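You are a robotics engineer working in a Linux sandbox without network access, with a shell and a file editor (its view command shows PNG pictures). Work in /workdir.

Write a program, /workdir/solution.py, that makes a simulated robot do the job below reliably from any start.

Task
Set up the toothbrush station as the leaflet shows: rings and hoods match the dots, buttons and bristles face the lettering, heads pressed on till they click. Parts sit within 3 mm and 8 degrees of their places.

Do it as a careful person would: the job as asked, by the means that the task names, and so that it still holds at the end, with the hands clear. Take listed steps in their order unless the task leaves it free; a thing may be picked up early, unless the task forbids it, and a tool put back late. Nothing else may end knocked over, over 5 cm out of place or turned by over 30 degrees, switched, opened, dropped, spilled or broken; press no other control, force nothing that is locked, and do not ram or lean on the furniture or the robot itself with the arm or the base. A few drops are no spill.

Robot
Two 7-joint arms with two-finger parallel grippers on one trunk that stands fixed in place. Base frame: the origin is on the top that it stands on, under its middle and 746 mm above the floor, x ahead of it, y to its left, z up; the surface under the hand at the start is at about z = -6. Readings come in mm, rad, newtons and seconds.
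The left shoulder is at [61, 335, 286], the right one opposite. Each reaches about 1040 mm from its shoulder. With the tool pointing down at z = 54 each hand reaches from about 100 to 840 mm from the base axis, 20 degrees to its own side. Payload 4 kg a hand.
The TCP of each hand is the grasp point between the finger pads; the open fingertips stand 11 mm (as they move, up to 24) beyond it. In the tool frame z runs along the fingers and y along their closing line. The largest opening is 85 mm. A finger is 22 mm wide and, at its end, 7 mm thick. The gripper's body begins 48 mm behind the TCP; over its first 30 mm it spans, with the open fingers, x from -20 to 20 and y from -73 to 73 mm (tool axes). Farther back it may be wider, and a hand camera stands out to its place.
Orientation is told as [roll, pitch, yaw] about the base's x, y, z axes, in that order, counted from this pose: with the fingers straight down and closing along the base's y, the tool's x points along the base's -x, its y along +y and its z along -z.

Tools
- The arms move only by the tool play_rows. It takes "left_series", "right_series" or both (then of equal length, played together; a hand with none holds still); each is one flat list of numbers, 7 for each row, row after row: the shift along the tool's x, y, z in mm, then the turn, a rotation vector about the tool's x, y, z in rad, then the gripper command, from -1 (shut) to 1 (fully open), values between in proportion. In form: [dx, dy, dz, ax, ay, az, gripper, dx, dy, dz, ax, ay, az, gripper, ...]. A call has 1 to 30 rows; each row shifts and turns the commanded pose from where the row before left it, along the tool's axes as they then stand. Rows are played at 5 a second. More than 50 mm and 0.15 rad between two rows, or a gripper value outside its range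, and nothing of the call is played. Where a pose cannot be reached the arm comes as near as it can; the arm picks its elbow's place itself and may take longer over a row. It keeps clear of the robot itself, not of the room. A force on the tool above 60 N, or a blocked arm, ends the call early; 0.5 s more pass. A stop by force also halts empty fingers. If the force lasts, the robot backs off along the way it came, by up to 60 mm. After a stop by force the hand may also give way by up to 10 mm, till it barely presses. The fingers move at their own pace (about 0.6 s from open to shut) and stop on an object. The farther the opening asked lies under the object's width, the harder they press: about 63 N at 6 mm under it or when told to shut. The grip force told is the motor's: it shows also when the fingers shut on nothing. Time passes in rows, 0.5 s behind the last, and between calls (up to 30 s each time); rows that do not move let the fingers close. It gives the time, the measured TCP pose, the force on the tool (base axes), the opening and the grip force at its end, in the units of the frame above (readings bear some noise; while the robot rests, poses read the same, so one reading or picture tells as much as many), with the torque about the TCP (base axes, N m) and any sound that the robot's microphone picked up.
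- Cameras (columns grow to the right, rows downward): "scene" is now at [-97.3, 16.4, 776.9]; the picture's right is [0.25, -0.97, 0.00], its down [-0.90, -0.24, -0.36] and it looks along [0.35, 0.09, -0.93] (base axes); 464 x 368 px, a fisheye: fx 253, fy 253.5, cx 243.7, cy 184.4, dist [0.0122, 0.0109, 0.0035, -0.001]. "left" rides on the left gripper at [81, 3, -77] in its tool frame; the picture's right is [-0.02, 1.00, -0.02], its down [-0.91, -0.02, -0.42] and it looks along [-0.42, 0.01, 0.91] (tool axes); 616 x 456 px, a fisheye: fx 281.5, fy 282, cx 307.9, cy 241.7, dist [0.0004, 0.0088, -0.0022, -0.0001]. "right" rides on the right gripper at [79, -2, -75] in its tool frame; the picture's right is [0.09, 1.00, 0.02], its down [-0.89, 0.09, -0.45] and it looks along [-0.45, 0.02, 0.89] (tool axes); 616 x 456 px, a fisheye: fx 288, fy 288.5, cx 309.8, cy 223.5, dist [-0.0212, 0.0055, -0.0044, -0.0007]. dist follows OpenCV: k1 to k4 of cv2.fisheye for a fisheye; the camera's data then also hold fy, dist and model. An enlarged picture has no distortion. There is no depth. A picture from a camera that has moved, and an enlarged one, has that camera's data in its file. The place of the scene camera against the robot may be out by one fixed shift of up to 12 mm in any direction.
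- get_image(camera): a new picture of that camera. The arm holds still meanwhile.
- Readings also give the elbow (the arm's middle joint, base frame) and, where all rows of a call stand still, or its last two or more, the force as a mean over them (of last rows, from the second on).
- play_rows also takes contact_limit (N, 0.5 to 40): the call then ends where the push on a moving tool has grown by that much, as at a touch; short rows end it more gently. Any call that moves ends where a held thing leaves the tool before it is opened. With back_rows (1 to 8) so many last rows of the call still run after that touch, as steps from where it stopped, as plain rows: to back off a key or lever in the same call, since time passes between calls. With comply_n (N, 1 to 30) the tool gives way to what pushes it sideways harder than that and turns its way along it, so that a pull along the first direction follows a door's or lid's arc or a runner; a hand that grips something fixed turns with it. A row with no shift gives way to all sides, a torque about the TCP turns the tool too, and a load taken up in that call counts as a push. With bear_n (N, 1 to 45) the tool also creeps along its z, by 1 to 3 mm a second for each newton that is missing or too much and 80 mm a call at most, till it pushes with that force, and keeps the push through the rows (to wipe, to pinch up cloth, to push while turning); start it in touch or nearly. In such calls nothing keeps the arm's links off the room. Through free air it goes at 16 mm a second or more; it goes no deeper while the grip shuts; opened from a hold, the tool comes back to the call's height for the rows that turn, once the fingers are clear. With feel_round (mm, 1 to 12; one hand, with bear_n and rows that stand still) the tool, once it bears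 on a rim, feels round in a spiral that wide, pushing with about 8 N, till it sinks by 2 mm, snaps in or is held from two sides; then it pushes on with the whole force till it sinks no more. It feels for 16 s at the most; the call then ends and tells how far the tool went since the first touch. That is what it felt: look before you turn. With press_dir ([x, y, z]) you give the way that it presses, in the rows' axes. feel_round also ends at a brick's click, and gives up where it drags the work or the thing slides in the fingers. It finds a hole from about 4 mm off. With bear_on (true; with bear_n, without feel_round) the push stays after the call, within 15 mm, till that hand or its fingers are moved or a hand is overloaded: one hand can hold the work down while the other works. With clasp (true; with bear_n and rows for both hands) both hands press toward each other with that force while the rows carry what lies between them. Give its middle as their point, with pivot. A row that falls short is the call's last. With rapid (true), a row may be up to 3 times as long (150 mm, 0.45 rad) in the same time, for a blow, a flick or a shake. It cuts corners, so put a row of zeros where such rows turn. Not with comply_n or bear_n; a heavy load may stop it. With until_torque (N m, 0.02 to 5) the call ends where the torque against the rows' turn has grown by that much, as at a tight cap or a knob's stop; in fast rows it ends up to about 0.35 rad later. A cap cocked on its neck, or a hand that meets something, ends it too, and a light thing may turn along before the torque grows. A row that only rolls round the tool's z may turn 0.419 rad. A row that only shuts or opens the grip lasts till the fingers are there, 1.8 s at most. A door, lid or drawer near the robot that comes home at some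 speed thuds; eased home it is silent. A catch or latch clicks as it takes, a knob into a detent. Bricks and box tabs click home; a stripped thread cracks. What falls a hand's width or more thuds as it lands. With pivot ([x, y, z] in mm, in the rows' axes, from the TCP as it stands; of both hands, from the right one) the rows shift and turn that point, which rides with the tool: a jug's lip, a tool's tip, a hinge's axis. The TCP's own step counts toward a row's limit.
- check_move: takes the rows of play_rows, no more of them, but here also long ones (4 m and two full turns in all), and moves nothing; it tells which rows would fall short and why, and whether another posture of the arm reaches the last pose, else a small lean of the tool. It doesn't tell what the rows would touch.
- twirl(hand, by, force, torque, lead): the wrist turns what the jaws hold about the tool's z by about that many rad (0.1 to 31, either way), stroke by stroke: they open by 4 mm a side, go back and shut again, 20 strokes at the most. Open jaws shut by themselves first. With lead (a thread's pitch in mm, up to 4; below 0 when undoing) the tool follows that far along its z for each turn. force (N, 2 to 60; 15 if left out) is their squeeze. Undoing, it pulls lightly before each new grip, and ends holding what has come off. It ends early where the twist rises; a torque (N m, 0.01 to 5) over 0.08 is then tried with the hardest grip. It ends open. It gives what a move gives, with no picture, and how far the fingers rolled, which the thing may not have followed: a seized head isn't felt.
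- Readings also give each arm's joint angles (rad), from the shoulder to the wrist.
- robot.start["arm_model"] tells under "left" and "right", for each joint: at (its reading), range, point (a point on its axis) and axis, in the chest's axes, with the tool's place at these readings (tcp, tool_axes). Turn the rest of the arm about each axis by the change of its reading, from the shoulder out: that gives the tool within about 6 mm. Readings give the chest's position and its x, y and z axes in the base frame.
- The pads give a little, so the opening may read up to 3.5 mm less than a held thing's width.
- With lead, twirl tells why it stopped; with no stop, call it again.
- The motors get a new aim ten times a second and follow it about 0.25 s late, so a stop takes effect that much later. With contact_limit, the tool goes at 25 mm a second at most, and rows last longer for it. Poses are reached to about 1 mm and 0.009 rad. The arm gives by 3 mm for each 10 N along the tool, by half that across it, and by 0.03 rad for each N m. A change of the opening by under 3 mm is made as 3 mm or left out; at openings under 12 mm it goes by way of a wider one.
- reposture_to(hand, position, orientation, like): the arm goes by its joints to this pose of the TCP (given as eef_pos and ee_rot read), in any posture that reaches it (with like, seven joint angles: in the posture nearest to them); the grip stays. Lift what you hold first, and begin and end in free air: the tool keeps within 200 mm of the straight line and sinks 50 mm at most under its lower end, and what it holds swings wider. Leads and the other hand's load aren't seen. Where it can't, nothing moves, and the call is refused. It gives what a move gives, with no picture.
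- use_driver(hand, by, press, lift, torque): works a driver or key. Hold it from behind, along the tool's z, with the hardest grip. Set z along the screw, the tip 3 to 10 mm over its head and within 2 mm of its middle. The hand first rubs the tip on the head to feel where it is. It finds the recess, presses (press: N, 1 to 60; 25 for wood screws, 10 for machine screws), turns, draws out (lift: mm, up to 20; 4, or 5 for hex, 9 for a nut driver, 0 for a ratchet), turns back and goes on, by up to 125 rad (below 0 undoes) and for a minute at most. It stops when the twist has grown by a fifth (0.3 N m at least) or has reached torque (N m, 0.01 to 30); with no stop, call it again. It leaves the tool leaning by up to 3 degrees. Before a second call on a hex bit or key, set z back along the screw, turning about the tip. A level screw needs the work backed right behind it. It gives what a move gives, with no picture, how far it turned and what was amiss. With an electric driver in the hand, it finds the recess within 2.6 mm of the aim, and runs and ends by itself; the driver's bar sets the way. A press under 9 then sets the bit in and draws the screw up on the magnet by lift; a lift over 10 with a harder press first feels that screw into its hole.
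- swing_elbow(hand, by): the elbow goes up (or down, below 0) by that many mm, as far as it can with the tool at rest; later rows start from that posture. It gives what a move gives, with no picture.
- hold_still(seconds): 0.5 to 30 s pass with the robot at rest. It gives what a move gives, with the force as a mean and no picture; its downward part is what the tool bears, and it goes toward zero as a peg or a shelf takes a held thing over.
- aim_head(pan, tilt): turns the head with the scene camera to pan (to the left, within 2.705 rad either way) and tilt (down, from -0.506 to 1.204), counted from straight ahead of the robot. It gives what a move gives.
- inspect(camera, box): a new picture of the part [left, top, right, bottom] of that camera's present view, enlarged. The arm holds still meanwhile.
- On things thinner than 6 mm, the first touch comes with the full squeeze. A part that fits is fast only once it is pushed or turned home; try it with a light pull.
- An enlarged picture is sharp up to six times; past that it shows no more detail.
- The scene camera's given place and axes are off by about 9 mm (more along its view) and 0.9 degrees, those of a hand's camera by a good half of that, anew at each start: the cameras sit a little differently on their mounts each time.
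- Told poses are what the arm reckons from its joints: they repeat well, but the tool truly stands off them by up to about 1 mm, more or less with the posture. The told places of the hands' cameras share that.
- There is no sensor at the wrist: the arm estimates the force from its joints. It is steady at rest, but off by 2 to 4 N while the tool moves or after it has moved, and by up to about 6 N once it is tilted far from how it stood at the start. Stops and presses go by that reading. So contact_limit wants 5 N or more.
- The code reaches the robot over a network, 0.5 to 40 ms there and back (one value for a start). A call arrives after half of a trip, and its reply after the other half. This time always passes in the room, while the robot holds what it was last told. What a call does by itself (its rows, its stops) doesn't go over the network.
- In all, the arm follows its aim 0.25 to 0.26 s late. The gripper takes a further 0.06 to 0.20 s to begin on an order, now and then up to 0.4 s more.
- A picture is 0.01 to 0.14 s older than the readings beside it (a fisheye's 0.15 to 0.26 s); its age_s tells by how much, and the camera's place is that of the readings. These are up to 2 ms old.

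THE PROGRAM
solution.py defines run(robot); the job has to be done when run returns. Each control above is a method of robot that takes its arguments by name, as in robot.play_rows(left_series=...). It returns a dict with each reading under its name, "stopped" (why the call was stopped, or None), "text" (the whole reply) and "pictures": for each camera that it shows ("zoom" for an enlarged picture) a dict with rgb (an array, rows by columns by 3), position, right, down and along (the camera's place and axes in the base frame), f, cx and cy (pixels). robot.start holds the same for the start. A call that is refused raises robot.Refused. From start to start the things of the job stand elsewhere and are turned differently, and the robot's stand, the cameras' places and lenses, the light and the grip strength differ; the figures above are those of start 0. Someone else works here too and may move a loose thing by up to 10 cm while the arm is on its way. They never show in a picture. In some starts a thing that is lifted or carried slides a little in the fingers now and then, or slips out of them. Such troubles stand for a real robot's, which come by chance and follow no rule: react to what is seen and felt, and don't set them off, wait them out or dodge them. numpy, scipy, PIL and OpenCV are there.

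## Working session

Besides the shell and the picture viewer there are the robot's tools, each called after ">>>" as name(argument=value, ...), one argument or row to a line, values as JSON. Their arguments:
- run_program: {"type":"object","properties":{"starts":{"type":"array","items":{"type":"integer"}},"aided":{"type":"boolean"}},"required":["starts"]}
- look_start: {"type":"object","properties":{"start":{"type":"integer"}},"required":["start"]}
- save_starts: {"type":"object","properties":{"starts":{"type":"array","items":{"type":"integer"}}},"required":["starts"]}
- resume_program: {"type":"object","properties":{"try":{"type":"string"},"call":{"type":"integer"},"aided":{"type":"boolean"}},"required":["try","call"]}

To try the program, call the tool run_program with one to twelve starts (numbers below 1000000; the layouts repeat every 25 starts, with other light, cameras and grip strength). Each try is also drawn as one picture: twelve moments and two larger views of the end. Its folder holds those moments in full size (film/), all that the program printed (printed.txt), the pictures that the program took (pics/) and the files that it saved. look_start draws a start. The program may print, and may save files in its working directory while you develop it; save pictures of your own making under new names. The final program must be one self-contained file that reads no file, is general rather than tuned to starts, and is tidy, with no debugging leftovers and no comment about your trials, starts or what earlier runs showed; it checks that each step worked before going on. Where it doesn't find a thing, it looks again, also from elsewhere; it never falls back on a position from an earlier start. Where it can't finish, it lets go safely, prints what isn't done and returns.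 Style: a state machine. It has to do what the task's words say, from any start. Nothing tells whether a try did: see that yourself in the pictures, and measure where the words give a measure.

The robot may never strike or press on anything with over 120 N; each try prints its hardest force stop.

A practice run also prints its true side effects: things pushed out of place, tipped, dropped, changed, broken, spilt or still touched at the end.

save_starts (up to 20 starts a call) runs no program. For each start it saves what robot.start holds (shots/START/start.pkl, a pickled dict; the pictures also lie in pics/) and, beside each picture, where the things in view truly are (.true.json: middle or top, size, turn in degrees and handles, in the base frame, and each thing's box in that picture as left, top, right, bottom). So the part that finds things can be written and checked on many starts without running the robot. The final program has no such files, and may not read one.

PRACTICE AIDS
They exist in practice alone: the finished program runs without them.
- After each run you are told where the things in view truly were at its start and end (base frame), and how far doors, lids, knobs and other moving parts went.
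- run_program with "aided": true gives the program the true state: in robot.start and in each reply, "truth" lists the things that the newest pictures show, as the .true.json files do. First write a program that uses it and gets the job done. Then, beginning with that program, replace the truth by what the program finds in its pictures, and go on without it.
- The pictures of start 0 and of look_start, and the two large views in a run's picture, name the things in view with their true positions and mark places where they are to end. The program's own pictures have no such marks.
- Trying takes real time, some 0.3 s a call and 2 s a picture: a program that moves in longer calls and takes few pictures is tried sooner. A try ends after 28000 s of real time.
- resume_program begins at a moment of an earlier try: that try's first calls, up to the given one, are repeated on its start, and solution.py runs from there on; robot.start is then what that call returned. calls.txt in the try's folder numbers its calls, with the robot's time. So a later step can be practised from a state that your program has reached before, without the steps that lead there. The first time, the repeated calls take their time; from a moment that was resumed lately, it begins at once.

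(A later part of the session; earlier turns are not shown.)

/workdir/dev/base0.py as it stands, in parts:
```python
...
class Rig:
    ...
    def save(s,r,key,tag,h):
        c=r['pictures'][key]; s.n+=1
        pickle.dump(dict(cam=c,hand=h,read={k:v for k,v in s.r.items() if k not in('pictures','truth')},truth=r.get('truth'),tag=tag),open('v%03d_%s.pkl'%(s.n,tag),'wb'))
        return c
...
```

```bash
cd /workdir; cat src/k_job.py
```

```text
# ---------------------------------------------------------------- the job

STEPS = (("timer", "tray"), ("beaker",), ("handle",), ("ring",), ("head",), ("hood",))
# How far a part goes into or over its host, how far short of that it is already caught by it,
# from how far above it is aimed, and how far under its width the fingers are told to shut.
Handling = collections.namedtuple("Handling", "entry slack hover squeeze")
HANDLING = {"timer": Handling(22, 10, 20, 5), "tray": Handling(22, 10, 20, 5), "beaker": Handling(22, 10, 20, 5),
            "handle": Handling(22, 10, 65, 8), "ring": Handling(33, 7, 18, 4), "head": Handling(24, 19, 20, 11),
            "hood": Handling(25, 10, 20, 4)}
# Camera places over one half of the table (x, y, azimuth), and toward a spot (distance, azimuth, tilt).
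LOOKOUTS = ((170, 460, QUARTER), (430, 410, 0.0), (410, 130, 0.0), (170, 110, -QUARTER))
CLOSE_LOOKS = ((330, -2.6, -0.1), (380, -QUARTER, 0.2), (290, -0.2, -0.42), (320, 1.2, -0.1))
SEARCH_LOOKS = ((400, -2.6, -0.1), (430, -QUARTER, 0.1), (380, -0.2, -0.42), (400, 1.2, -0.1))
FRONT_LOOKS = ((320, -2.6, 0.2), (320, -3.5, 0.2))
ALL_ROUND = tuple((330, azimuth, 0.15) for azimuth in np.arange(-3, 5) * np.pi / 4)
TILES = corners((70, 320, 570), (-510, -255, 0, 255, 510), [20])
SURE, LIKELY = 0.95, 0.75  # ratings of a find
EASY = 6                   # the cost up to which a hold is an easy one
MOST_TRIES = 14
MOST_SHIFTS = 4
MOST_MISSES = 6
MOST_STAGES = 12
MOST_SURVEYS = 6
MOST_HALTS = 40

State = enum.Enum("State", "PREPARE SURVEY CALIBRATE FIND CHOOSE EXAMINE APPROACH GRASP TWIST LIFT CARRY AIM "
                           "INSERT PRESS RELEASE VERIFY INSPECT SEARCH RECOVER FINISH DONE")


class Seat:
    """A part's place, at an offset from its host: the station, or the part in the seat below."""

    def __init__(self, kind, offset, colour=None, below=None, after=None):
        self.kind = kind
        self.offset = np.array(offset, float)
        self.position = self.offset + (below.position if below else 0)
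        self.colour = colour
        self.below = below
        self.after = after or below
        self.part = None
        self.inspected = False
        self.tries = 0

    def __str__(self):
        return f"{self.colour} {self.kind}" if self.colour else self.kind

    @property
    def ready(self):
        return self.part is None and self.tries < MOST_TRIES and (self.after is None or self.after.part is not None)

    @property
    def covered(self):
        """The part that lies between the fingers as this seat's part is put over it."""
        return self.below.part if self.kind == "hood" else None

    def takes(self, part):
        return (part.kind, part.colour) == (self.kind, self.colour)

    def stack(self):
        """The seats under this one, and this one."""
        return (self.after.stack() if self.after else []) + [self]

    def goal(self, station):
        on_part = self.below and self.below.part
        return standing(on_part.point(self.offset) if on_part else station.point(self.position), yaw_of(station.pose))

    def holds(self, part, station):
        """Whether a part sits well in this seat. A handle is at first held to half of what the task allows."""
        goal = self.goal(station)
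        askew = wrap(yaw_of(part.pose) - yaw_of(goal), 2 * np.pi / SYMMETRY[self.kind]) * (SYMMETRY[self.kind] <= 2)
        angle = 0.07 if self.kind == "handle" and not self.inspected else 0.12
        return norm(part.middle - part.at(goal).middle) < 2.9 and max(abs(askew), lean_of(part.pose)) < angle

    def bed(self, station):
        """A part that sits well stands upright at its seat's height, more exactly than a picture tells."""
        self.part.pose = standing((*self.part.point((0, 0, self.part.shape.middle[2]))[:2], self.goal(station)[2, 3]),
                                  yaw_of(self.part.pose))


def seats_for(colours):
    """All seats in the leaflet's order, for the dots' colours from left to right."""
    wells = [Seat(kind, (*at, WELL_FLOOR)) for kind, at, _ in WELLS]
    handles = [seat for seat in wells if seat.kind == "handle"]
    rings = [Seat("ring", (0, 0, 128), colours[COLUMNS.index(seat.offset[0])], seat) for seat in handles]
    heads = [Seat("head", (0, 0, 137.3), None, ring.below, ring) for ring in rings]
    hoods = [Seat("hood", (0, -4.25, 52.3), ring.colour, head) for ring, head in zip(rings, heads)]
    return wells + rings + heads + hoods


class Job:
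    """The state machine. Each state is the method of its name, which returns the next state."""

    def __init__(self, robot):
        self.robot = robot
        self.arms = [Arm(robot, name) for name in ("left", "right")]
        self.arm = self.arms[0]  # the arm at work; the other one is parked
        self.scene = None
        self.seats = []
        self.move = None         # the planned Move of a part
        self.seat = None         # the seat that it goes to; None if it is only set down
        self.held = None         # its pose in the tool's frame while it is gripped
        self.origin = None       # its pose when it was lifted
        self.goal = None         # the pose at which it is to be let go
        self.lost = []           # parts that are no longer where they were
        self.examined = set()    # the handles of which it is known how they are turned
        self.views = []          # those of the latest survey
        self.shifts = collections.Counter()  # how often each part has been moved other than to its seat
        self.pressing = ()       # the step for which room has just been made
        self.surveys = 0
        self.halts = 0
        self.misses = 0

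    def run(self):
        state = State.PREPARE
        while state is not State.DONE:
            try:
                state = getattr(self, state.name.lower())()
            except (Halted, self.robot.Refused):
                self.halts += 1
                state = State.RECOVER if self.halts < MOST_HALTS else State.FINISH

    # -------- getting about

    def other(self, arm):
        return self.arms[arm is self.arms[0]]

    def parking(self, arm):
        """Where a hand waits: out of the other one's way, with the station in its camera's field."""
        middle = self.scene.station.middle[1] if self.scene else 0.0
        return hand_pose((280, np.clip(middle + arm.side * 380, -500, 400), 365), arm.side * QUARTER, 0.33)

    def nearer(self, spot):
        return self.arms[int(spot[1] < self.scene.station.middle[1])]

    def park(self, arm):
        if apart(arm.aim, self.parking(arm), 5, 0.1):
            arm.move(arm.arc(arm.aim)[0])
            arm.swing(self.parking(arm))

    def engage(self, arm):
        self.park(self.other(arm))
        self.arm = arm

    def travel(self, goal, *load):
        """Brings the tool over all things to above a goal; higher while a tall part is unaccounted for.

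        A load is carried low, and as little as may be over places from which it would be hard to get back."""
        arm, scene = self.arm, self.scene
        body = np.vstack([hand_skin(round(max(arm.opening, arm.asked)))[::3],
                          *(apply(self.held, part.shape.points) for part in load)])
        prisms = scene.prisms(*load)[len(scene.robot):]
        least = scene.table + max([45 if load else 105] + [2 * SHAPES[kind].radius + 30 for kind, _ in self.missing()])
        direct, *others = [route(arm, goal, body, prisms, least, via)
                           for via in (scene.courses(arm.aim[:3, 3], goal[:3, 3]) if load else [()])]
        others = [poses for poses in others if all(arm.posture(pose) is not None for pose in poses)]
        arm.follow(min([direct, *others], key=lambda poses: scene.risk(poses, body)), bool(load))

    def look_round(self, spot, radius, looks):
        """Views of a spot from those of several sides that the hand can get to."""
        arm, views = self.arm, []
        prisms = self.obstacles(arm) if self.scene else []
        for distance, azimuth, tilt in looks:
            straight = arm.viewpoint(spot, distance, arm.side * azimuth, tilt)
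            lens = (straight @ arm.mount)[:3, 3]
            for pose in (standing(lens, aside) @ shift(-lens) @ straight for aside in (0, 0.6, -0.6, 1.2, -1.2)):
                if strain(arm, pose) < np.inf and not crowding(apply(pose, hand_skin(round(FULL_OPENING))), prisms):
                    arm.move(arm.arc(pose)[0])
                    arm.asked = FULL_OPENING
                    arm.follow([*arm.arc(pose), pose])
                    views.append(arm.look(ball(spot, radius)))
                    break
        return views

    # -------- keeping track of the parts

    def loose(self):
        return [part for part in self.scene.parts if all(seat.part is not part for seat in self.seats)]

    def unexamined(self):
        return [part for part in self.loose() if part.kind == "handle" and part not in self.examined]

    def missing(self):
        """How many parts of each (kind, colour) are still to be found."""
        return (collections.Counter((seat.kind, seat.colour) for seat in self.seats)
                - collections.Counter((part.kind, part.colour) for part in self.scene.parts))

    def find_missing(self, views, area, enough=SURE):
        """Looks for the missing parts in views: first for those that stand or lie flat, then for any other.

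        Once a part has been lost and may lean anyhow, a flat guess has to be very good to end the search.
        Returns the leads to those that are still missing."""
        scene, rated = self.scene, collections.defaultdict(list)
        for stage, least in enumerate((SURE if scene.vacated else LIKELY, SURE, enough)):
            for (kind, colour), count in sorted(self.missing().items(), key=lambda item: -SHAPES[item[0][0]].radius):
                model = Thing(kind, scene.station.scale, np.eye(4), colour)
                if stage < 2:
                    sides = SIDES[kind] if stage else (-Z, *SIDES[kind]) if kind == "hood" else (-Z,)
                    guesses, spread = scene.flat_guesses(model, count, views, area, sides), ON_SUPPORT
                else:
                    guesses, spread = strays(model, views, area, scene.relief), ANY_WAY
                rated[kind, colour] += scene.rate(guesses, views, spread)
                for part in scene.adopt(rated[kind, colour], count, least, views):
                    may_be_racked = "rack" not in scene.props or part.bottom > scene.table + 3
                    if kind == "handle" and lean_of(part.pose) < 0.1 and may_be_racked and not scene.rack_of(part):
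                        scene.find_rack(part, views)
        return [lead for key in self.missing() for lead in scene.leads(rated[key])]

    def look_near(self, thing, enough):
        """If the like of a thing is missing, looks round its place from close by. Returns further leads."""
        if not self.missing()[thing.kind, thing.colour]:
            return []
        spot = thing.middle * (1, 1, 0)
        self.engage(self.nearer(spot))
        area = np.clip(area_round(spot[None], 190), *TABLE)
        return self.find_missing(self.look_round(spot, 170, SEARCH_LOOKS), area, enough)

    def lose(self, part):
        self.scene.parts.remove(part)
        self.lost.append(part)
        self.scene.vacated.append(part.middle)
        return State.SEARCH

    def holding(self):
        return self.arm.opening > max(self.arm.asked + 1, self.move.width - 5)

    @property
    def place(self):
        """The tool's pose that brings the held part to its goal."""
        return self.goal @ inverse(self.held)

    # -------- planning

    def obstacles(self, arm, *but):
        parked = Prism(outline(800, 100, at=self.parking(self.other(arm))[:2, 3]))
        return self.scene.prisms(*but) + self.scene.walls + [parked]

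    def plan(self, part, goals, *but, **options):
        return plan_move(part, goals, {arm: self.obstacles(arm, part, *but) for arm in self.arms}, **options)

    def can_pick(self, part, limit, *but, coming=()):
        """Whether a hand can take a part at a cost under a limit, with some things gone and these prisms added."""
        obstacles = {arm: [*self.obstacles(arm, part, *but), *coming] for arm in self.arms}
        return any(best_hold(arm, part, grasp, obstacles[arm]).cost < limit for grasp in grasps_of(part, True) for arm in self.arms)

    def candidates(self, seat):
        """The loose parts for a seat. One that lies across it or is nearly in it is the only one."""
        spot = seat.goal(self.scene.station)[:3, 3]
        parts = [part for part in self.loose() if seat.takes(part)]
        return [part for part in parts if Prism(part.points()).beside(spot) < 15 and part.top > spot[2]] or parts

    def jam(self, part):
        rack = self.scene.rack_of(part) if part.kind == "handle" else None
        return untwist(part, rack) if rack else 0.0

    def plan_twist(self, seat):
        """A Move that frees a handle in the rack, while the others still weigh that down. A stubborn one waits for room."""
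        parts = self.candidates(seat)
        for part in parts:
            if self.jam(part) and self.shifts[part] < 2 * (1 + len(COLUMNS) - len(parts)):
                yield self.plan(part, [spun(part, self.jam(part)).pose])

    def plan_seating(self, seat):
        """The best Move of a part straight into a seat."""
        moves = [self.plan(part, [seat.goal(self.scene.station)], seat.covered) for part in self.candidates(seat)]
        yield from sorted(filter(None, moves), key=lambda move: (abs(self.jam(move.part)), move.cost))

    def plan_detour(self, seat):
        """A Move of a part to a free spot, from where it can be brought on to a seat."""
        for part in self.candidates(seat):
            stops = self.scene.free_poses(part, (-Z, *SIDES[part.kind]) if lean_of(part.pose) > 0.3 else (-Z,))
            yield self.plan(part, [seat.goal(self.scene.station)], seat.covered, stops=stops)

    def plan_aside(self, part):
        """A Move of a part to a free spot. Before a handle leaves the rack, those that jam there are freed."""
        if self.scene.rack_of(part):
            yield from self.plan_twist(next(seat for seat in self.seats if seat.takes(part)))
        yield self.plan(part, self.scene.free_poses(part, [-part.pose[2, :3]]), seating=False)

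    def plan_clearing(self, seat):
        """A Move that takes a neighbour out of the way of a part for a seat; at need one that is seated already."""
        seated = [other.part for other in self.seats if other.part and other.kind in ("timer", "tray", "beaker")]
        for part in self.candidates(seat):
            loose = sorted(self.loose(), key=lambda other: -norm(other.middle - part.middle))
            near = [other for other in seated + loose[:-1] if self.shifts[other] < MOST_SHIFTS
                    and norm(other.middle - part.middle) < part.shape.radius + 2 * other.shape.radius + 50]
            for limit in (EASY, np.inf):
< truncated lines 287-386 >
...seat.part and not seat.inspected for seat in seats):
                return State.INSPECT
            if any(self.missing()[seat.kind, seat.colour] for seat in ready) and self.surveys < MOST_SURVEYS:
                return State.SURVEY
            for seat in ready:
                for part in self.candidates(seat):
                    if self.scene.misses_at(part) < 2:
                        seat.tries += 1
                        return self.lose(part)
        return State.FINISH

    def examine(self):
        """Looks at loose handles from all round to see how they and their rack are turned."""
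        first = self.unexamined()[0]
        parts = [part for part in self.unexamined() if norm(part.middle - first.middle) < 200]
        self.examined.update(parts)
        spot = np.mean([part.middle for part in parts], 0)
        self.engage(self.nearer(spot))
        views = self.look_round(spot, max(norm(part.middle - spot) for part in parts) + 80, ALL_ROUND)
        for part in parts if views else ():
            part.pose = oriented(part, views, self.scene.blockers(part)).pose
        if views and self.scene.rack_of(first):
            self.scene.find_rack(first, views)
        return State.CHOOSE

    def approach(self):
        """Comes down over the part, looking twice whether it and its neighbours are still there."""
        arm, part = self.move.arm, self.move.part
        self.engage(arm)
        arm.asked = self.move.opening
        planned = self.move.pick
        self.travel(planned)
        views = [arm.look(ball(part.middle, 120))]
        for other in self.loose():
            if norm(other.middle - part.middle) < 180 and not self.scene.misses_at(other) and self.scene.gone(other, views[0]):
                return self.lose(other)
        self.scene.track(part, views, ON_SUPPORT)
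        if apart(planned, self.move.pick, 9, 0.25):
            return State.CHOOSE
        arm.move(shift(Z * self.move.clearance) @ self.move.pick, speed=100, settle=2)
        views.append(arm.look(ball(part.middle, part.shape.radius + 12)))
        if part.kind != "handle":
            part.pose = oriented(part, views, self.scene.blockers(part)).pose
        if not self.scene.track(part, views, NEARBY):
            return self.lose(part)
        return State.CHOOSE if apart(planned, self.move.pick, 9, 0.25) else State.GRASP

    def grasp(self):
        """Shuts the fingers on the part; their opening has to be its width then."""
        arm, part, pick = self.arm, self.move.part, self.move.pick
        above = shift(Z * self.move.clearance) @ pick
        arm.move(above, speed=50)
        arm.feel(pick)
        if (arm.pose - pick)[2, 3] < 3:
            arm.grip(self.move.width - HANDLING[part.kind].squeeze)
            if self.holding() and arm.opening < self.move.width + 2 + 18 * abs(pick[2, 1]):
                for seat in self.seats:
                    seat.part = None if seat.part is part else seat.part
                self.held = centred(inverse(arm.pose) @ part.pose @ self.move.spin, self.move.grasp)
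                self.goal, self.origin = self.move.goal, arm.pose @ self.held
                self.misses = arm.clicks = 0
                if self.scene.rack_of(part.at(self.goal)):
                    return State.TWIST
                return State.LIFT if apart(self.origin, self.goal, 20, 0.3) else State.INSERT
            arm.grip(self.move.opening)
        arm.failed.append(pick)
        arm.move(above, speed=60)
        return self.lose(part)

    def twist(self):
        """Turns a handle in its socket by stages, rocking it and pressing it down, for as long as the grip is good.

        A rack that goes along is turned back, which it does easily with the pressure off."""
        arm, part, props = self.arm, self.move.part, self.scene.props
        rack, foot = props["rack"], part.point((0, 0, 9))
        arm.failed.append(self.move.pick)
        for _ in range(MOST_STAGES):
            angle = wrap(yaw_of(self.goal) - yaw_of(arm.pose @ self.held))
            stages = int(abs(angle) / 0.25) + 1
            arm.bear(36)
            rock(arm, foot, rack.pose[:3, 0], 3, twist=angle / stages)
            arm.ease()
            self.scene.find_rack(part, [either.look(rack.points()) for either in self.arms])
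            strayed = wrap(yaw_of(props["rack"].pose) - yaw_of(rack.pose))
            went_along = 0.05 < strayed * np.sign(angle) < 0.4
            if went_along:
                arm.move(standing(foot, -strayed) @ shift(-foot) @ arm.aim, turn_speed=0.3)
            if stages == 1 and not went_along or (self.place - arm.pose)[2, 3] > 28 or arm.opening > 30 * part.scale:
                break
        return State.RELEASE

    def lift(self):
        """Raises the part. A handle is drawn by stages; if the rack comes along, it is put back and worked loose."""
        arm, part, start = self.arm, self.move.part, self.arm.aim
        rack = self.scene.rack_of(part)
        if not rack:
            arm.move(shift(Z * 30) @ start, speed=40)
            return State.CARRY if self.holding() else State.RECOVER
        if self.misses:
            rock(arm, part.point((0, 0, 9)), rack.pose[:3, 0], 12, rise=20, swivel=0.12)
        for rise in (24 if self.misses else 12, 40):
            arm.move(shift(Z * rise) @ start, speed=30, settle=1)
            part.pose = arm.pose @ self.held
            if not self.holding():
                return State.RECOVER
            views = [either.look(rack.points()) for either in self.arms]
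            if self.scene.rack_rose(views, part, rise):
                arm.feel(start)
                part.pose = self.origin
                return self.miss(State.LIFT, 3)
        if self.misses:
            self.scene.find_rack(part.at(self.origin), views)
        self.misses = 0
        return State.CARRY

    def carry(self):
        self.travel(self.place, self.move.part)
        return State.AIM if self.holding() else State.RECOVER

    def aim(self):
        """Hovers over the goal and sees how the part hangs in the fingers and where its host stands.

        A head that turns out to face the wrong way is set down again."""
        arm, part, seat = self.arm, self.move.part, self.seat
        handling = HANDLING[part.kind]
        arm.move(shift(Z * (handling.entry * part.scale + handling.hover)) @ self.place, speed=100, settle=2)
        part.pose = arm.pose @ self.held
        points = np.vstack([ball(part.middle, part.shape.radius + 5), ball(self.goal[:3, 3] + Z * 10, 38)])
        own, aside = arm.look(points), self.other(arm).look(points)
        if seat:
            host, play = (seat.below.part, HOST_PLAY) if seat.below else (self.scene.station, STATION_PLAY)
            blockers = self.scene.blockers(host) + arm.solids()
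            host = fit(host, [own], play, blockers, shift(host.point(seat.offset)))
            aside = aligned(aside, host, STATION_PLAY, blockers)
            self.goal = standing(host.point(seat.offset), yaw_of(self.goal))
        slid = [part.at(shift(Z * -drop) @ arm.pose @ turn(Y * angle) @ self.held)
                for drop in (0, 4, 8, 13) for angle in (0, -0.08, 0.08, -0.18, 0.18)]
        blockers = self.scene.blockers(part) + arm.solids()
        seen = best_fit(slid, [own, aside], IN_HAND, blockers, arm.pose)
        if agreement(seen, [own], blockers)[0] > 0.6:
            part.pose, self.held = seen.pose, inverse(arm.pose) @ seen.pose
        if seat and part.kind == "head" and banding(part.at(part.pose @ turn(Z * np.pi)), [own]) > banding(part, [own]) + 0.12:
            return self.miss(State.AIM, MOST_MISSES)
        unsure = unit(arm.pose[:3, 0] * (1, 1, 0))
        self.goal = shift(unsure * 1.5 * (self.misses // 2) * (-1) ** self.misses) @ self.goal
        return State.INSERT

    def insert(self):
        """Lowers the part till it is borne. It has to have gone all the way by then."""
        arm, part = self.arm, self.move.part
        arm.move(at_height(self.place, max(arm.aim[2, 3], self.place[2, 3] + 4)), speed=25, turn_speed=0.2)
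        borne = arm.feel(shift(Z * -9) @ self.place)
        short = (arm.pose - self.place)[2, 3]
        if not self.holding() or not self.seat:
            return State.RELEASE
        if borne and short < HANDLING[part.kind].slack:
            return State.PRESS if part.kind == "head" else State.RELEASE
        return self.miss(State.AIM, 2 - borne) if apart(self.origin, self.goal, 20, 0.3) else State.RELEASE

    def miss(self, again, weight=1):
        """Counts a failed go. After too many, the part is set down: on a free spot, or where it came from."""
        self.misses += weight
        if self.misses < MOST_MISSES:
            return again
        arm, part = self.arm, self.move.part
        arm.failed.append(arm.pose)
        stuck = again is State.LIFT or not self.seat
        if self.seat and self.seat.after:
            self.seat.after.inspected = False
        self.seat, self.goal, self.misses = None, arm.pose @ self.held if stuck else self.origin, 0
        if stuck:
            return State.INSERT
        grasp, prisms, least = Grasp(0, inverse(self.held), self.move.width, False), self.obstacles(arm, part), np.inf
        for pose in self.scene.free_poses(part, [-Z]):
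            hold = best_hold(arm, part.at(pose), grasp, prisms)
            if hold.cost < least:
                least, self.goal = hold.cost, pose @ hold.spin
        return State.CARRY

    def press(self):
        """Pushes the head on, harder and harder, till it clicks."""
        arm = self.arm
        with contextlib.suppress(Halted):
            for _ in range(22):
                if arm.force[2] > (12 if arm.clicks else 49):
                    break
                arm.move(shift(Z * -2) @ arm.aim, speed=12)
        arm.ease()
        return State.RELEASE

    def release(self):
        arm, part = self.arm, self.move.part
        girth = 2 * np.abs(apply(self.held, part.shape.points)[:, 1]).max()
        arm.grip((self.move.width if self.seat else girth) + 8)
        top = max(part.at(pose).top for pose in (arm.pose @ self.held, self.goal))
        part.pose, self.held = self.goal, None
        if self.seat:
            self.seat.part, self.seat.inspected = part, False
        self.examined.discard(part)
        arm.move(shift(Z * (top + 12 - lowest_point(arm.pose, arm.asked))) @ arm.aim, speed=80, settle=2)
        return State.EXAMINE if part.kind == "handle" and self.scene.rack_of(part) else State.VERIFY

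    def verify(self):
        """Sees whether the part stayed where it was let go."""
        part = self.move.part
        there = self.scene.track(part, [self.arm.look(ball(part.middle, part.shape.radius + 18))], NEARBY)
        if self.seat:
            return State.CHOOSE if there and self.seat.holds(part, self.scene.station) else State.INSPECT
        return State.CHOOSE if there else self.lose(part)

    def inspect(self):
        """Looks at newly seated parts, and those under them, from the front. One that sits badly counts as loose."""
        station = self.scene.station
        stacks = [seat.stack() for seat in self.seats if seat.part and not seat.inspected]
        seats = [seat for seat in self.seats if seat.part and any(seat in stack for stack in stacks)]
        points = np.vstack([seat.part.points() for seat in seats] + [station.point(DOTS)])
        spot = (points.min(0) + points.max(0)) / 2
        views = []
        for arm in (self.arm, self.other(self.arm)):
            if len(views) < 2:
                self.engage(arm)
                views += self.look_round(spot, norm(points - spot).max() + 10, FRONT_LOOKS)
        views = [aligned(view, station, STATION_PLAY, self.scene.blockers(station)) for view in views]
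        for seat in seats:
            part, blockers = seat.part, self.scene.blockers(seat.part)
            rises = np.linspace(0, HANDLING[part.kind].entry, 6)
            tips = (0, -0.18, 0.18) if part.kind == "tray" else (0,)
            guesses = [part.at(shift(Z * rise) @ part.pose @ turn(Y * tip)) for tip in tips for rise in rises]
            seen = best_fit(guesses, views, IN_SEAT, blockers)
            if (part.kind == "handle" and not (seat.holds(seen, station) and shade(seen, views, blockers) > 0.2)
                    or part.kind == "head" and banding(seen, views, blockers) < -0.1):
                seen = fit(oriented(seen, views, blockers), views, IN_SEAT, blockers)
            part.pose = seen.pose
            if views and agreement(part, views, blockers)[0] < (0.5 if seat.holds(part, station) or seat.below else 0.72):
                seat.part = None
                self.lose(part)
            elif seat.holds(part, station):
                seat.bed(station)
            elif seat.tries < MOST_TRIES:
                seat.part = None
            seat.inspected = True
        return State.SEARCH if self.lost else State.CHOOSE

    def search(self):
        """Looks round where parts were last seen, and over the whole table if that doesn't do."""
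        while self.lost:
            for lead in self.look_near(self.lost.pop(), SURE):
                self.look_near(lead, LIKELY)
        return State.SURVEY if self.missing() and self.surveys < MOST_SURVEYS else State.CHOOSE

    def recover(self):
        """Goes on after a move that was cut short or a part that left the fingers."""
        arm = self.arm
        if "the robot's body" in arm.text:
            arm.back_off()
        if not self.scene:
            return State.SURVEY if self.surveys < MOST_SURVEYS else State.FINISH
        if self.held is None:
            if self.move:
                arm.failed.append(self.move.pick)
            return State.SEARCH if self.lost else State.CHOOSE
        arm.grip(arm.asked)
        if self.holding() and not self.scene.rack_of(self.move.part.at(arm.pose @ self.held)):
            return self.miss(State.CARRY, 3)
        if self.holding():
            self.seat, self.goal = None, self.origin
            arm.failed.append(self.move.pick)
            arm.feel(self.place)
        if norm((arm.pose - self.place)[:2, 3]) < 8:
            return State.RELEASE
        self.move.part.pose, self.held = arm.pose @ self.held, None
        arm.grip(self.move.opening)
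        return self.lose(self.move.part)

    def finish(self):
        """Sets down what is still held, takes the hands away and tells what isn't done."""
        with contextlib.suppress(Halted, self.robot.Refused):
            if self.held is not None:
                self.arm.feel(at_height(self.arm.aim, self.scene.table))
                self.arm.grip(self.move.opening)
            self.park(self.arm)
        undone = [str(seat) for seat in self.seats if seat.part is None] if self.scene else ["any part (no station seen)"]
        print("Not in place: " + ", ".join(undone) if undone else "The toothbrush station is set up.")
        return State.DONE


def run(robot):
    Job(robot).run()
```

```bash
cd /workdir; python -c "
from PIL import Image
im=Image.open('runs/047_start23/film.png'); print(im.size); im.thumbnail((1200,1200)); im.save('/tmp/a.png')"; cat runs/047_start23/calls.txt | cut -c1-200; cat runs/047_start23/log.txt | cut -c1-250 | head -40
```

```text
(1280, 1000)
1 3.0 s play_rows
2 4.8 s play_rows
3 5.9 s aim_head
4 6.6 s play_rows
5 12.8 s reposture_to
6 13.5 s play_rows
7 16.4 s reposture_to
8 17.1 s play_rows
9 18.7 s reposture_to
10 19.4 s play_rows
11 20.7 s reposture_to
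12 21.4 s play_rows
13 22.6 s reposture_to
14 23.3 s play_rows
15 24.4 s reposture_to
16 25.1 s play_rows
17 26.2 s reposture_to
>> PREPARE #0
   #1 3.0 play 4  l [320.6, 329.8, 350.1] [0.0, -0.01, 0.0] F [0.4, -0.2, -1.2] Tz 0.01 o 85.3 0.0 q [1.5, 0.5, 2.2, 1.9, -0.4, 1.6, -2.4]  
     err l PREPARE 4 move 1 0.6 -0.1 0.1 0.0 -8.0 0.0
   #2 4.8 play 6  r [320.3, -330.3, 349.4] [0.002, -0.007, 0.004] F [1.1, -2.7, -1.9] Tz 0.23 o 85.3 0.1 q [-1.9, -0.7, -0.9, 1.8, -0.6, 1.8, -2.1]  
     err r PREPARE 6 move 1 0.3 -0.2 -0.6 2.0 -7.0 2.0
   #3 5.9 aim_ 0 {'pan': 0.0, 'tilt': 1.05} r [320.3, -330.0, 349.5] [0.0, 0.0, 0.004] F [0.8, -3.0, -2.2] Tz 0.19 o 85.3 0.1 q [-2.0, -0.7, -0.9, 1.8, -0.6, 1.8, -2.1]  
   #4 6.6 play 1  l [319.9, 330.0, 330.4] [-0.002, 0.0, 0.0] F [0.2, 0.1, 0.4] Tz 0.04 o 85.3 0.0 q [1.5, 0.5, 2.2, 1.9, -0.4, 1.6, -2.4]  
     err l PREPARE 1 move 1 -0.1 0.1 0.4 -2.0 2.0 -0.0
   #5 12.8 repo 0  l [279.7, 380.1, 365.4] [0.002, -0.329, -1.574] F [-1.2, 1.3, 0.5] Tz 0.07 o 85.3 0.2 q [-0.6, -0.1, 0.0, 1.8, -0.3, 1.6, -1.0]  
>> SURVEY #5
   #6 13.5 play 1  r [319.5, -330.3, 329.1] [0.002, 0.002, 0.004] F [0.3, -2.2, 2.5] Tz 0.3 o 85.3 0.1 q [-2.0, -0.7, -1.0, 1.9, -0.6, 1.7, -2.1]  
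     err r SURVEY 1 move 1 -0.5 -0.2 -0.9 2.0 2.0 2.0
   #7 16.4 repo 0  r [302.6, -317.4, 373.5] [0.003, -0.14, 0.482] F [0.5, -3.4, 1.4] Tz 0.16 o 85.3 0.1 q [-1.6, -0.6, -0.8, 1.9, -0.5, 1.7, -1.8] stopped (right hand): the arm was blocked (forearm on something outside); the commanded pose is now the
!! EXC survey #7 Halted ['the right forearm leant on something, up to 39 N', 'hardest press of base, trunk or arm so far: 35 N', 'stops so far: 1', 'stopped (right hand): the arm was blocked (forearm on something outside); the commanded pose is now t
>> RECOVER #7
!! recover -> SURVEY #7 None []
>> SURVEY #7
   #8 17.1 play 1  r [301.9, -317.5, 329.9] [0.005, -0.141, 0.482] F [-0.7, -3.1, 0.7] Tz 0.41 o 85.3 0.1 q [-1.6, -0.6, -0.8, 2.0, -0.5, 1.6, -1.8]  ['hardest press of base, trunk or arm so far: 35 N', 'stops so far: 1']
     err r SURVEY 1 move 1 -0.7 -0.1 -0.1 2.0 0.0 0.0
   #9 18.7 repo 0  r [290.4, -314.4, 350.7] [-0.007, -0.19, 0.723] F [0.1, -2.7, -0.5] Tz 0.22 o 85.3 0.1 q [-1.4, -0.5, -0.7, 2.0, -0.5, 1.6, -1.6] stopped (right hand): the arm was blocked (forearm on something outside); the commanded pose is now t
!! EXC survey #9 Halted ['the right forearm leant on something, up to 50 N', 'hardest press of base, trunk or arm so far: 49 N', 'stops so far: 2', 'stopped (right hand): the arm was blocked (forearm on something outside); the commanded pose is now t
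>> RECOVER #9
!! recover -> SURVEY #9 None []
>> SURVEY #9
   #10 19.4 play 1  r [289.9, -314.5, 330.7] [-0.007, -0.192, 0.721] F [-0.8, -1.7, 0.8] Tz 0.36 o 85.3 0.1 q [-1.4, -0.5, -0.7, 2.0, -0.5, 1.5, -1.6]  ['the right forearm leant on something, up to 8 N', 'hardest press of base, trunk or arm so far: 4
     err r SURVEY 1 move 1 -0.5 -0.1 0.7 1.0 -2.0 -2.0
   #11 20.7 repo 0  r [282.2, -309.2, 337.6] [-0.007, -0.209, 0.85] F [1.8, -2.3, -0.8] Tz 0.28 o 85.3 0.2 q [-1.3, -0.5, -0.6, 2.0, -0.5, 1.5, -1.5] stopped (right hand): the arm was blocked (forearm on something outside); the commanded pose is now 
!! EXC survey #11 Halted ['the right forearm leant on something, up to 57 N', 'hardest press of base, trunk or arm so far: 57 N', 'stops so far: 3', 'stopped (right hand): the arm was blocked (forearm on something outside); the commanded pose is now 
>> RECOVER #11
!! recover -> SURVEY #11 None []
>> SURVEY #11
   #12 21.4 play 1  r [282.2, -309.6, 330.3] [-0.007, -0.21, 0.845] F [1.3, -3.1, 2.1] Tz 0.41 o 85.3 0.1 q [-1.3, -0.5, -0.6, 2.0, -0.5, 1.5, -1.5]  ['the right forearm leant on something, up to 12 N', 'hardest press of base, trunk or arm so far: 57
     err r SURVEY 1 move 1 0.0 -0.4 0.3 1.0 -1.0 -5.0
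   #13 22.6 repo 0  r [277.4, -305.9, 333.4] [-0.005, -0.216, 0.923] F [0.8, -2.9, -0.7] Tz 0.16 o 85.3 0.1 q [-1.3, -0.4, -0.6, 2.0, -0.5, 1.5, -1.5] stopped (right hand): the arm was blocked (forearm on something outside); the commanded pose is now
!! EXC survey #13 Halted ['the right forearm leant on something, up to 58 N', 'hardest press of base, trunk or arm so far: 57 N', 'stops so far: 4', 'stopped (right hand): the arm was blocked (forearm on something outside); the commanded pose is now 
>> RECOVER #13
!! recover -> SURVEY #13 None []
>> SURVEY #13
   #14 23.3 play 1  r [277.2, -306.0, 330.4] [-0.005, -0.216, 0.923] F [1.1, -1.6, 0.6] Tz 0.26 o 85.3 0.0 q [-1.3, -0.4, -0.6, 2.0, -0.5, 1.5, -1.5]  ['the right forearm leant on something, up to 9 N', 'hardest press of base, trunk or arm so far: 57
     err r SURVEY 1 move 1 -0.2 -0.1 0.4 -0.0 0.0 0.0
```

View /tmp/a.png

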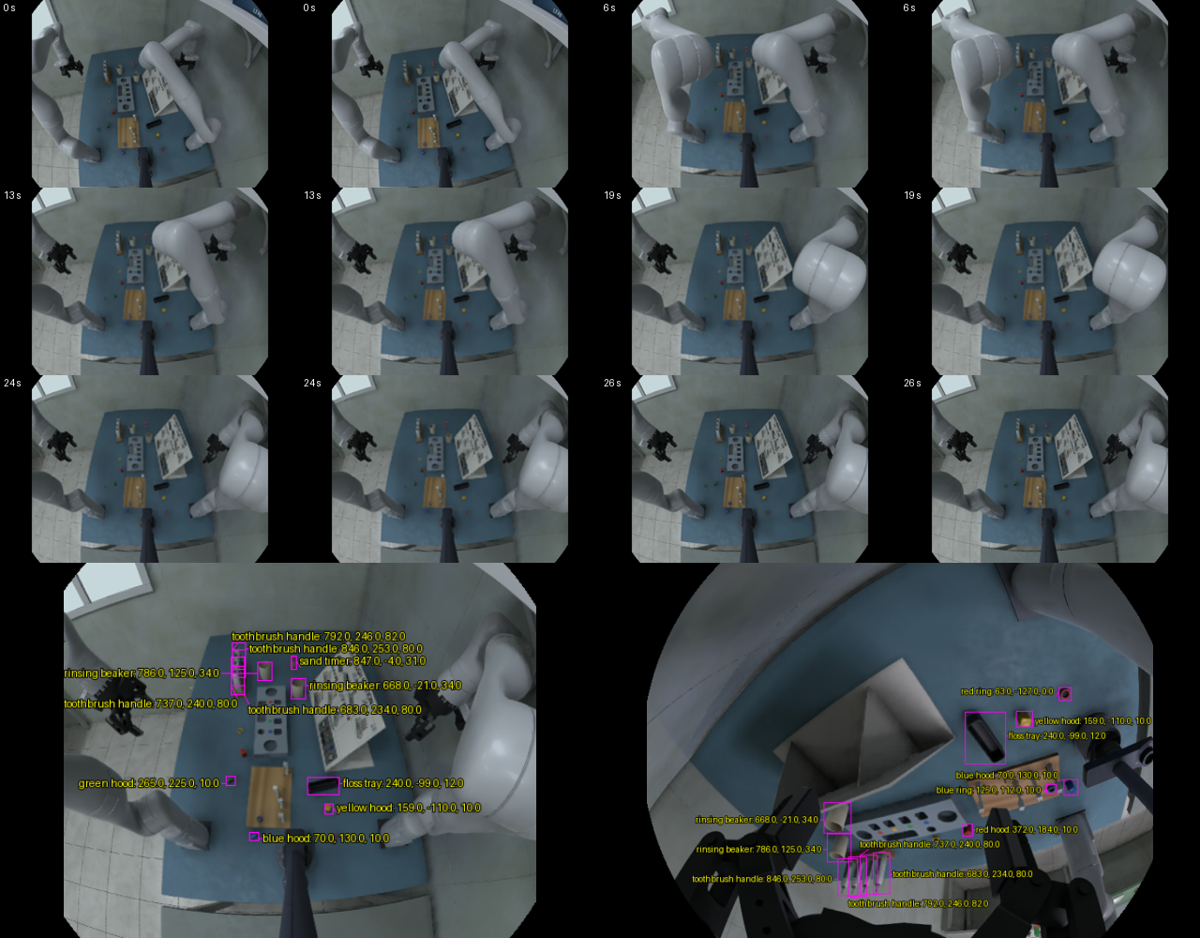

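```bash
cd /workdir; sed -n 285,390p src/k_job.py; cat src/d_station.py
```

```text
                    and norm(other.middle - part.middle) < part.shape.radius + 2 * other.shape.radius + 50]
            for limit in (EASY, np.inf):
                if self.can_pick(part, limit, *near):
                    for other in list(near):
                        if self.can_pick(part, limit, *(rest for rest in near if rest is not other)):
                            near.remove(other)
                    yield from itertools.chain.from_iterable(map(self.plan_aside, near[::-1]))

    def plan_ahead(self, _):
        """A Move that takes a part from where a hand will hardly get at it once more seats are filled."""
        station, loose = self.scene.station, self.loose()
        for part in loose:
            if Prism(station.points()).beside(part.middle) < 100 and part.bottom < self.scene.table + 4 and self.shifts[part] < 2:
                last = max(index for index, seat in enumerate(self.seats) if seat.kind == part.kind)
                coming = [Prism(solid.points) for seat in self.seats[:last + 1] if not seat.part and self.candidates(seat) != [part]
                          for solid in Thing(seat.kind, station.scale, seat.goal(station)).solids()]
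                if coming and any(not self.can_pick(part, limit + 2, *loose, coming=coming) and self.can_pick(part, limit, *loose)
                                  for limit in (EASY, np.inf)):
                    yield from self.plan_aside(part)

    # -------- states

    def prepare(self):
        for arm in self.arms:
            arm.move(at_height(arm.aim, max(arm.aim[2, 3], 310)),
                     shift((320, arm.shoulder[1], 350) - arm.aim[:3, 3]) @ arm.aim)
        self.robot.aim_head(pan=0.0, tilt=1.05)
        self.park(self.arm)
        return State.SURVEY

    def survey(self):
        """Both hands look over the table, each time from somewhat different places."""
        swerve = 0.15 * ((self.surveys + 1) // 2) * (-1) ** self.surveys
        bias = self.scene.top.centre[1] / 1000 if self.scene else 0
        self.surveys += 1
        self.views = []
        for arm in self.arms:
            self.engage(arm)
            self.park(arm)
            arm.asked = FULL_OPENING
            for x, y, azimuth in LOOKOUTS:
                spot = np.array([x, (arm.side + bias) * y, 0.0])
                pose = arm.viewpoint(spot, 440, arm.side * azimuth + swerve, -0.42)
                arm.move(*arm.arc(pose), pose, settle=2)
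                self.views.append(arm.look(ball(spot, 400)))
                self.views += [arm.look(tile + corners((-150, 150), (-150, 150), [0])) for tile in TILES if arm.faces(tile)]
        return State.FIND if self.scene else State.CALIBRATE

    def calibrate(self):
        """Finds the station. Its dots, seen from all round, show how the hands' cameras sit."""
        again = State.SURVEY if self.surveys < MOST_SURVEYS else State.FINISH
        options = list(filter(None, (find_station(view, STATION_TOP - 5) for view in self.views)))
        if not options:
            return again
        station = max(options, key=lambda one: sum(not apart(one.pose, other.pose, 20, 0.1) for other in options))
        for arm in self.arms[::-1]:
            self.engage(arm)
            self.views += self.look_round(station.point(DOTS.mean(0)), 115, CLOSE_LOOKS)
        for reach in (20, 5):
            sightings = read_dots(self.views, station, reach)
            if len({(view.camera, index) for view, index, *_ in sightings}) < len(self.arms) * len(DOTS):
                return again
            station, misfit = fit_cameras(sightings, station)
        if misfit > 2:
            return again
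        balance(self.views, station)
        self.scene = Scene(station, [arm.shoulder for arm in self.arms])
        self.seats = seats_for(dot_colours(sightings))
        return State.FIND

    def find(self):
        """Finds the props and the parts in the survey's views."""
        self.park(self.arm)
        self.scene.find_top(self.views)
        self.scene.find_leaflet(self.views)
        self.scene.find_board(self.views)
        views, self.views = self.views, []
        for lead in self.find_missing(views, TABLE):
            self.look_near(lead, LIKELY)
        return State.CHOOSE

    def choose(self):
        """Plans the next move of the first step that isn't done. Each step is inspected before the next.

        A part for which there is no move is looked at anew."""
        for kinds in (self.pressing, *STEPS):
            seats = [seat for seat in self.seats if seat.kind in kinds]
            ready = [seat for seat in seats if seat.ready]
            if ready and "handle" in kinds and self.unexamined():
                return State.EXAMINE
            planners = self.plan_twist, self.plan_seating, self.plan_detour, self.plan_clearing
            for planner, seat in (*zip([self.plan_ahead], ready), *itertools.product(planners, ready)):
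                self.move = next(filter(None, planner(seat)), None)
                if self.move and self.move.part in self.unexamined():
                    return State.EXAMINE
                if self.move:
                    self.seat = None if apart(self.move.goal, seat.goal(self.scene.station), 1, 4) else seat
                    seat.tries += planner in (self.plan_seating, self.plan_detour)
                    self.shifts[self.move.part] += self.seat is None
                    self.pressing = kinds if planner == self.plan_clearing else ()
                    return State.APPROACH
            if any(seat.part and not seat.inspected for seat in seats):
                return State.INSPECT
            if any(self.missing()[seat.kind, seat.colour] for seat in ready) and self.surveys < MOST_SURVEYS:
                return State.SURVEY
            for seat in ready:
# ---------------------------------------------------------------- the station and the cameras' errors

DOT_TONES = {"red": (1.2, -0.1), "yellow": (0.3, -1.3), "green": (-0.8, -0.6), "blue": (-0.4, 0.5)}


def find_station(view, z):
    """Looks for the row of four coloured dots at about height z. Returns the station or None."""
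    step = 2.0
    plane = grid(np.arange(0, 640, step), np.arange(-500, 500, step), z)
    pixels = view.project(plane)
    tone = sample(tone_of(view.rgb), pixels)
    chroma = np.ascontiguousarray(tone[..., :2])
    spot = norm(cv2.GaussianBlur(chroma, (0, 0), 3 / step) - cv2.GaussianBlur(chroma, (0, 0), 8 / step))
    spot *= view.contains(pixels, 8)
    found = peaks(spot, 6, 0.12, 60)
    if len(found) < 4:
        return None
    spots = np.array([plane[index] for index in found])
    best = 0.03, None
    for first, last in itertools.permutations(spots, 2):
        scale = norm(last - first) / (COLUMNS[-1] - COLUMNS[0])
        if not 0.8 < scale < 1.2:
            continue
        gaps = norm(np.linspace(first, last, 4)[:, None] - spots)
        if gaps.min(1).max() > 4:
            continue
        pose = standing((first + last) / 2, heading(last - first)) @ shift(-DOTS.mean(0) * scale)
        station = Thing("station", scale, pose)

        def brightness(xs):
            points = station.point([(x, SOCKET_Y, STATION_TOP) for x in xs])
            return tone_of(sample(view.rgb, view.project(points)))[:, 2].mean()

        clearness = brightness((-50, 0, 50)) - brightness(COLUMNS)
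        if clearness > best[0]:
            best = clearness, station
    return best[1]


def read_dot(view, station, index, reach):
    """Where one dot shows within reach of its expected place: (pixel, tone against the top) or None."""
    step = 0.4
    span = np.arange(-(reach + DOT_RADIUS + 2), reach + DOT_RADIUS + 2, step)
    plane = station.point(grid(span, span, 0) + DOTS[index])
    pixels = view.project(plane)
    if not view.contains(pixels).all():
        return None
    rgb = sample(view.rgb, pixels)
    chroma = tone_of(rgb)[..., :2]
    chroma = chroma - np.median(chroma, (0, 1))
    vivid = cv2.GaussianBlur(norm(chroma), (0, 0), 1.5)
    middle = np.unravel_index(cv2.GaussianBlur(vivid, (0, 0), 4 / step).argmax(), vivid.shape)
    labels = cv2.connectedComponents((vivid > vivid[middle] / 2).astype(np.uint8))[1]
    blob = (labels == labels[middle]).astype(np.uint8)
    brush = cv2.getStructuringElement(cv2.MORPH_ELLIPSE, (11, 11))
    core, wide = cv2.erode(blob, brush) > 0, cv2.dilate(blob, brush)
    around = cv2.dilate(wide, np.ones((5, 5), np.uint8)) > wide
    if vivid[middle] < 0.25 or not core.any() or not around.any():
        return None
    dot, top = np.median(rgb[core], 0), np.median(rgb[around], 0)
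    across = dot - top * (dot @ top) / (top @ top)
    share = np.where(core, 1.0, np.clip((rgb @ across / (dot @ across) - 0.2) / 0.6, 0, 1) * wide)
    centre = (plane * share[..., None]).sum((0, 1)) / share.sum()
    disc = norm(plane - centre) < DOT_RADIUS * station.scale
    if np.abs(share - disc).sum() > 0.2 * disc.sum():
        return None
    return view.project(centre), (tone_of(dot) - tone_of(top))[:2]


def read_dots(views, station, reach):
    """All dots that show clearly, as (view, index, pixel, tone)."""
    seen = ((view, index, read_dot(view, station, index, reach)) for view in views for index in range(4))
    return [(view, index, *dot) for view, index, dot in seen if dot]


def fit_cameras(sightings, station):
    """Fits the cameras' errors to dots seen from many sides. Returns the station and the mean misfit in mm."""
    views = list(dict.fromkeys(view for view, *_ in sightings))
    cameras = list(dict.fromkeys(view.camera for view in views))
    spread = np.array([5.0, 5.0, 7.0, 0.012, 0.012, 0.012, 0.8, 0.8, 0.8])

    def misfit(x):
        for camera, error in zip(cameras, x[5:].reshape(-1, 9) * spread):
            camera.correction, camera.bias = shift(error[:3]) @ turn(error[3:6]), error[6:]
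        for view in views:
            view.settle()
        dots = apply(standing(x[:3], x[3]), DOTS * x[4])
        gaps = [(view.project(dots[index]) - pixel) / view.pixels_per_mm(dots[index])
                for view, index, pixel, _ in sightings]
        return np.concatenate(gaps + [0.4 * x[5:]])

    first = np.r_[station.pose[:3, 3], yaw_of(station.pose), station.scale, np.zeros(9 * len(cameras))]
    rough = least_squares(misfit, first, x_scale="jac").x
    best = least_squares(misfit, rough, x_scale="jac", loss="soft_l1", f_scale=0.6).x
    gaps = misfit(best)[:2 * len(sightings)].reshape(-1, 2)
    return Thing("station", best[4], standing(best[:3], best[3])), float(norm(gaps).mean())


def balance(views, station):
    """Takes the tone of the station's top as each camera's neutral."""
    top = station.point([(x, y, STATION_TOP) for x in (-100, -50, 0, 50, 100) for y in (-2, 54)])
    for camera in {view.camera for view in views}:
        tones = [tone_of(sample(view.rgb, view.project(top)))[view.shows(top)] for view in views if view.camera is camera]
        camera.white = np.median(np.vstack(tones), 0)
    for view in views:
        view.settle()


def dot_colours(sightings):
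    """The colours' names in the order of the station's columns."""
    tones = [np.median([tone for _, at, _, tone in sightings if at == index], 0) for index in range(4)]
    return max(itertools.permutations(DOT_TONES),
               key=lambda names: sum(unit(tone) @ unit(np.array(DOT_TONES[name])) for tone, name in zip(tones, names)))
```

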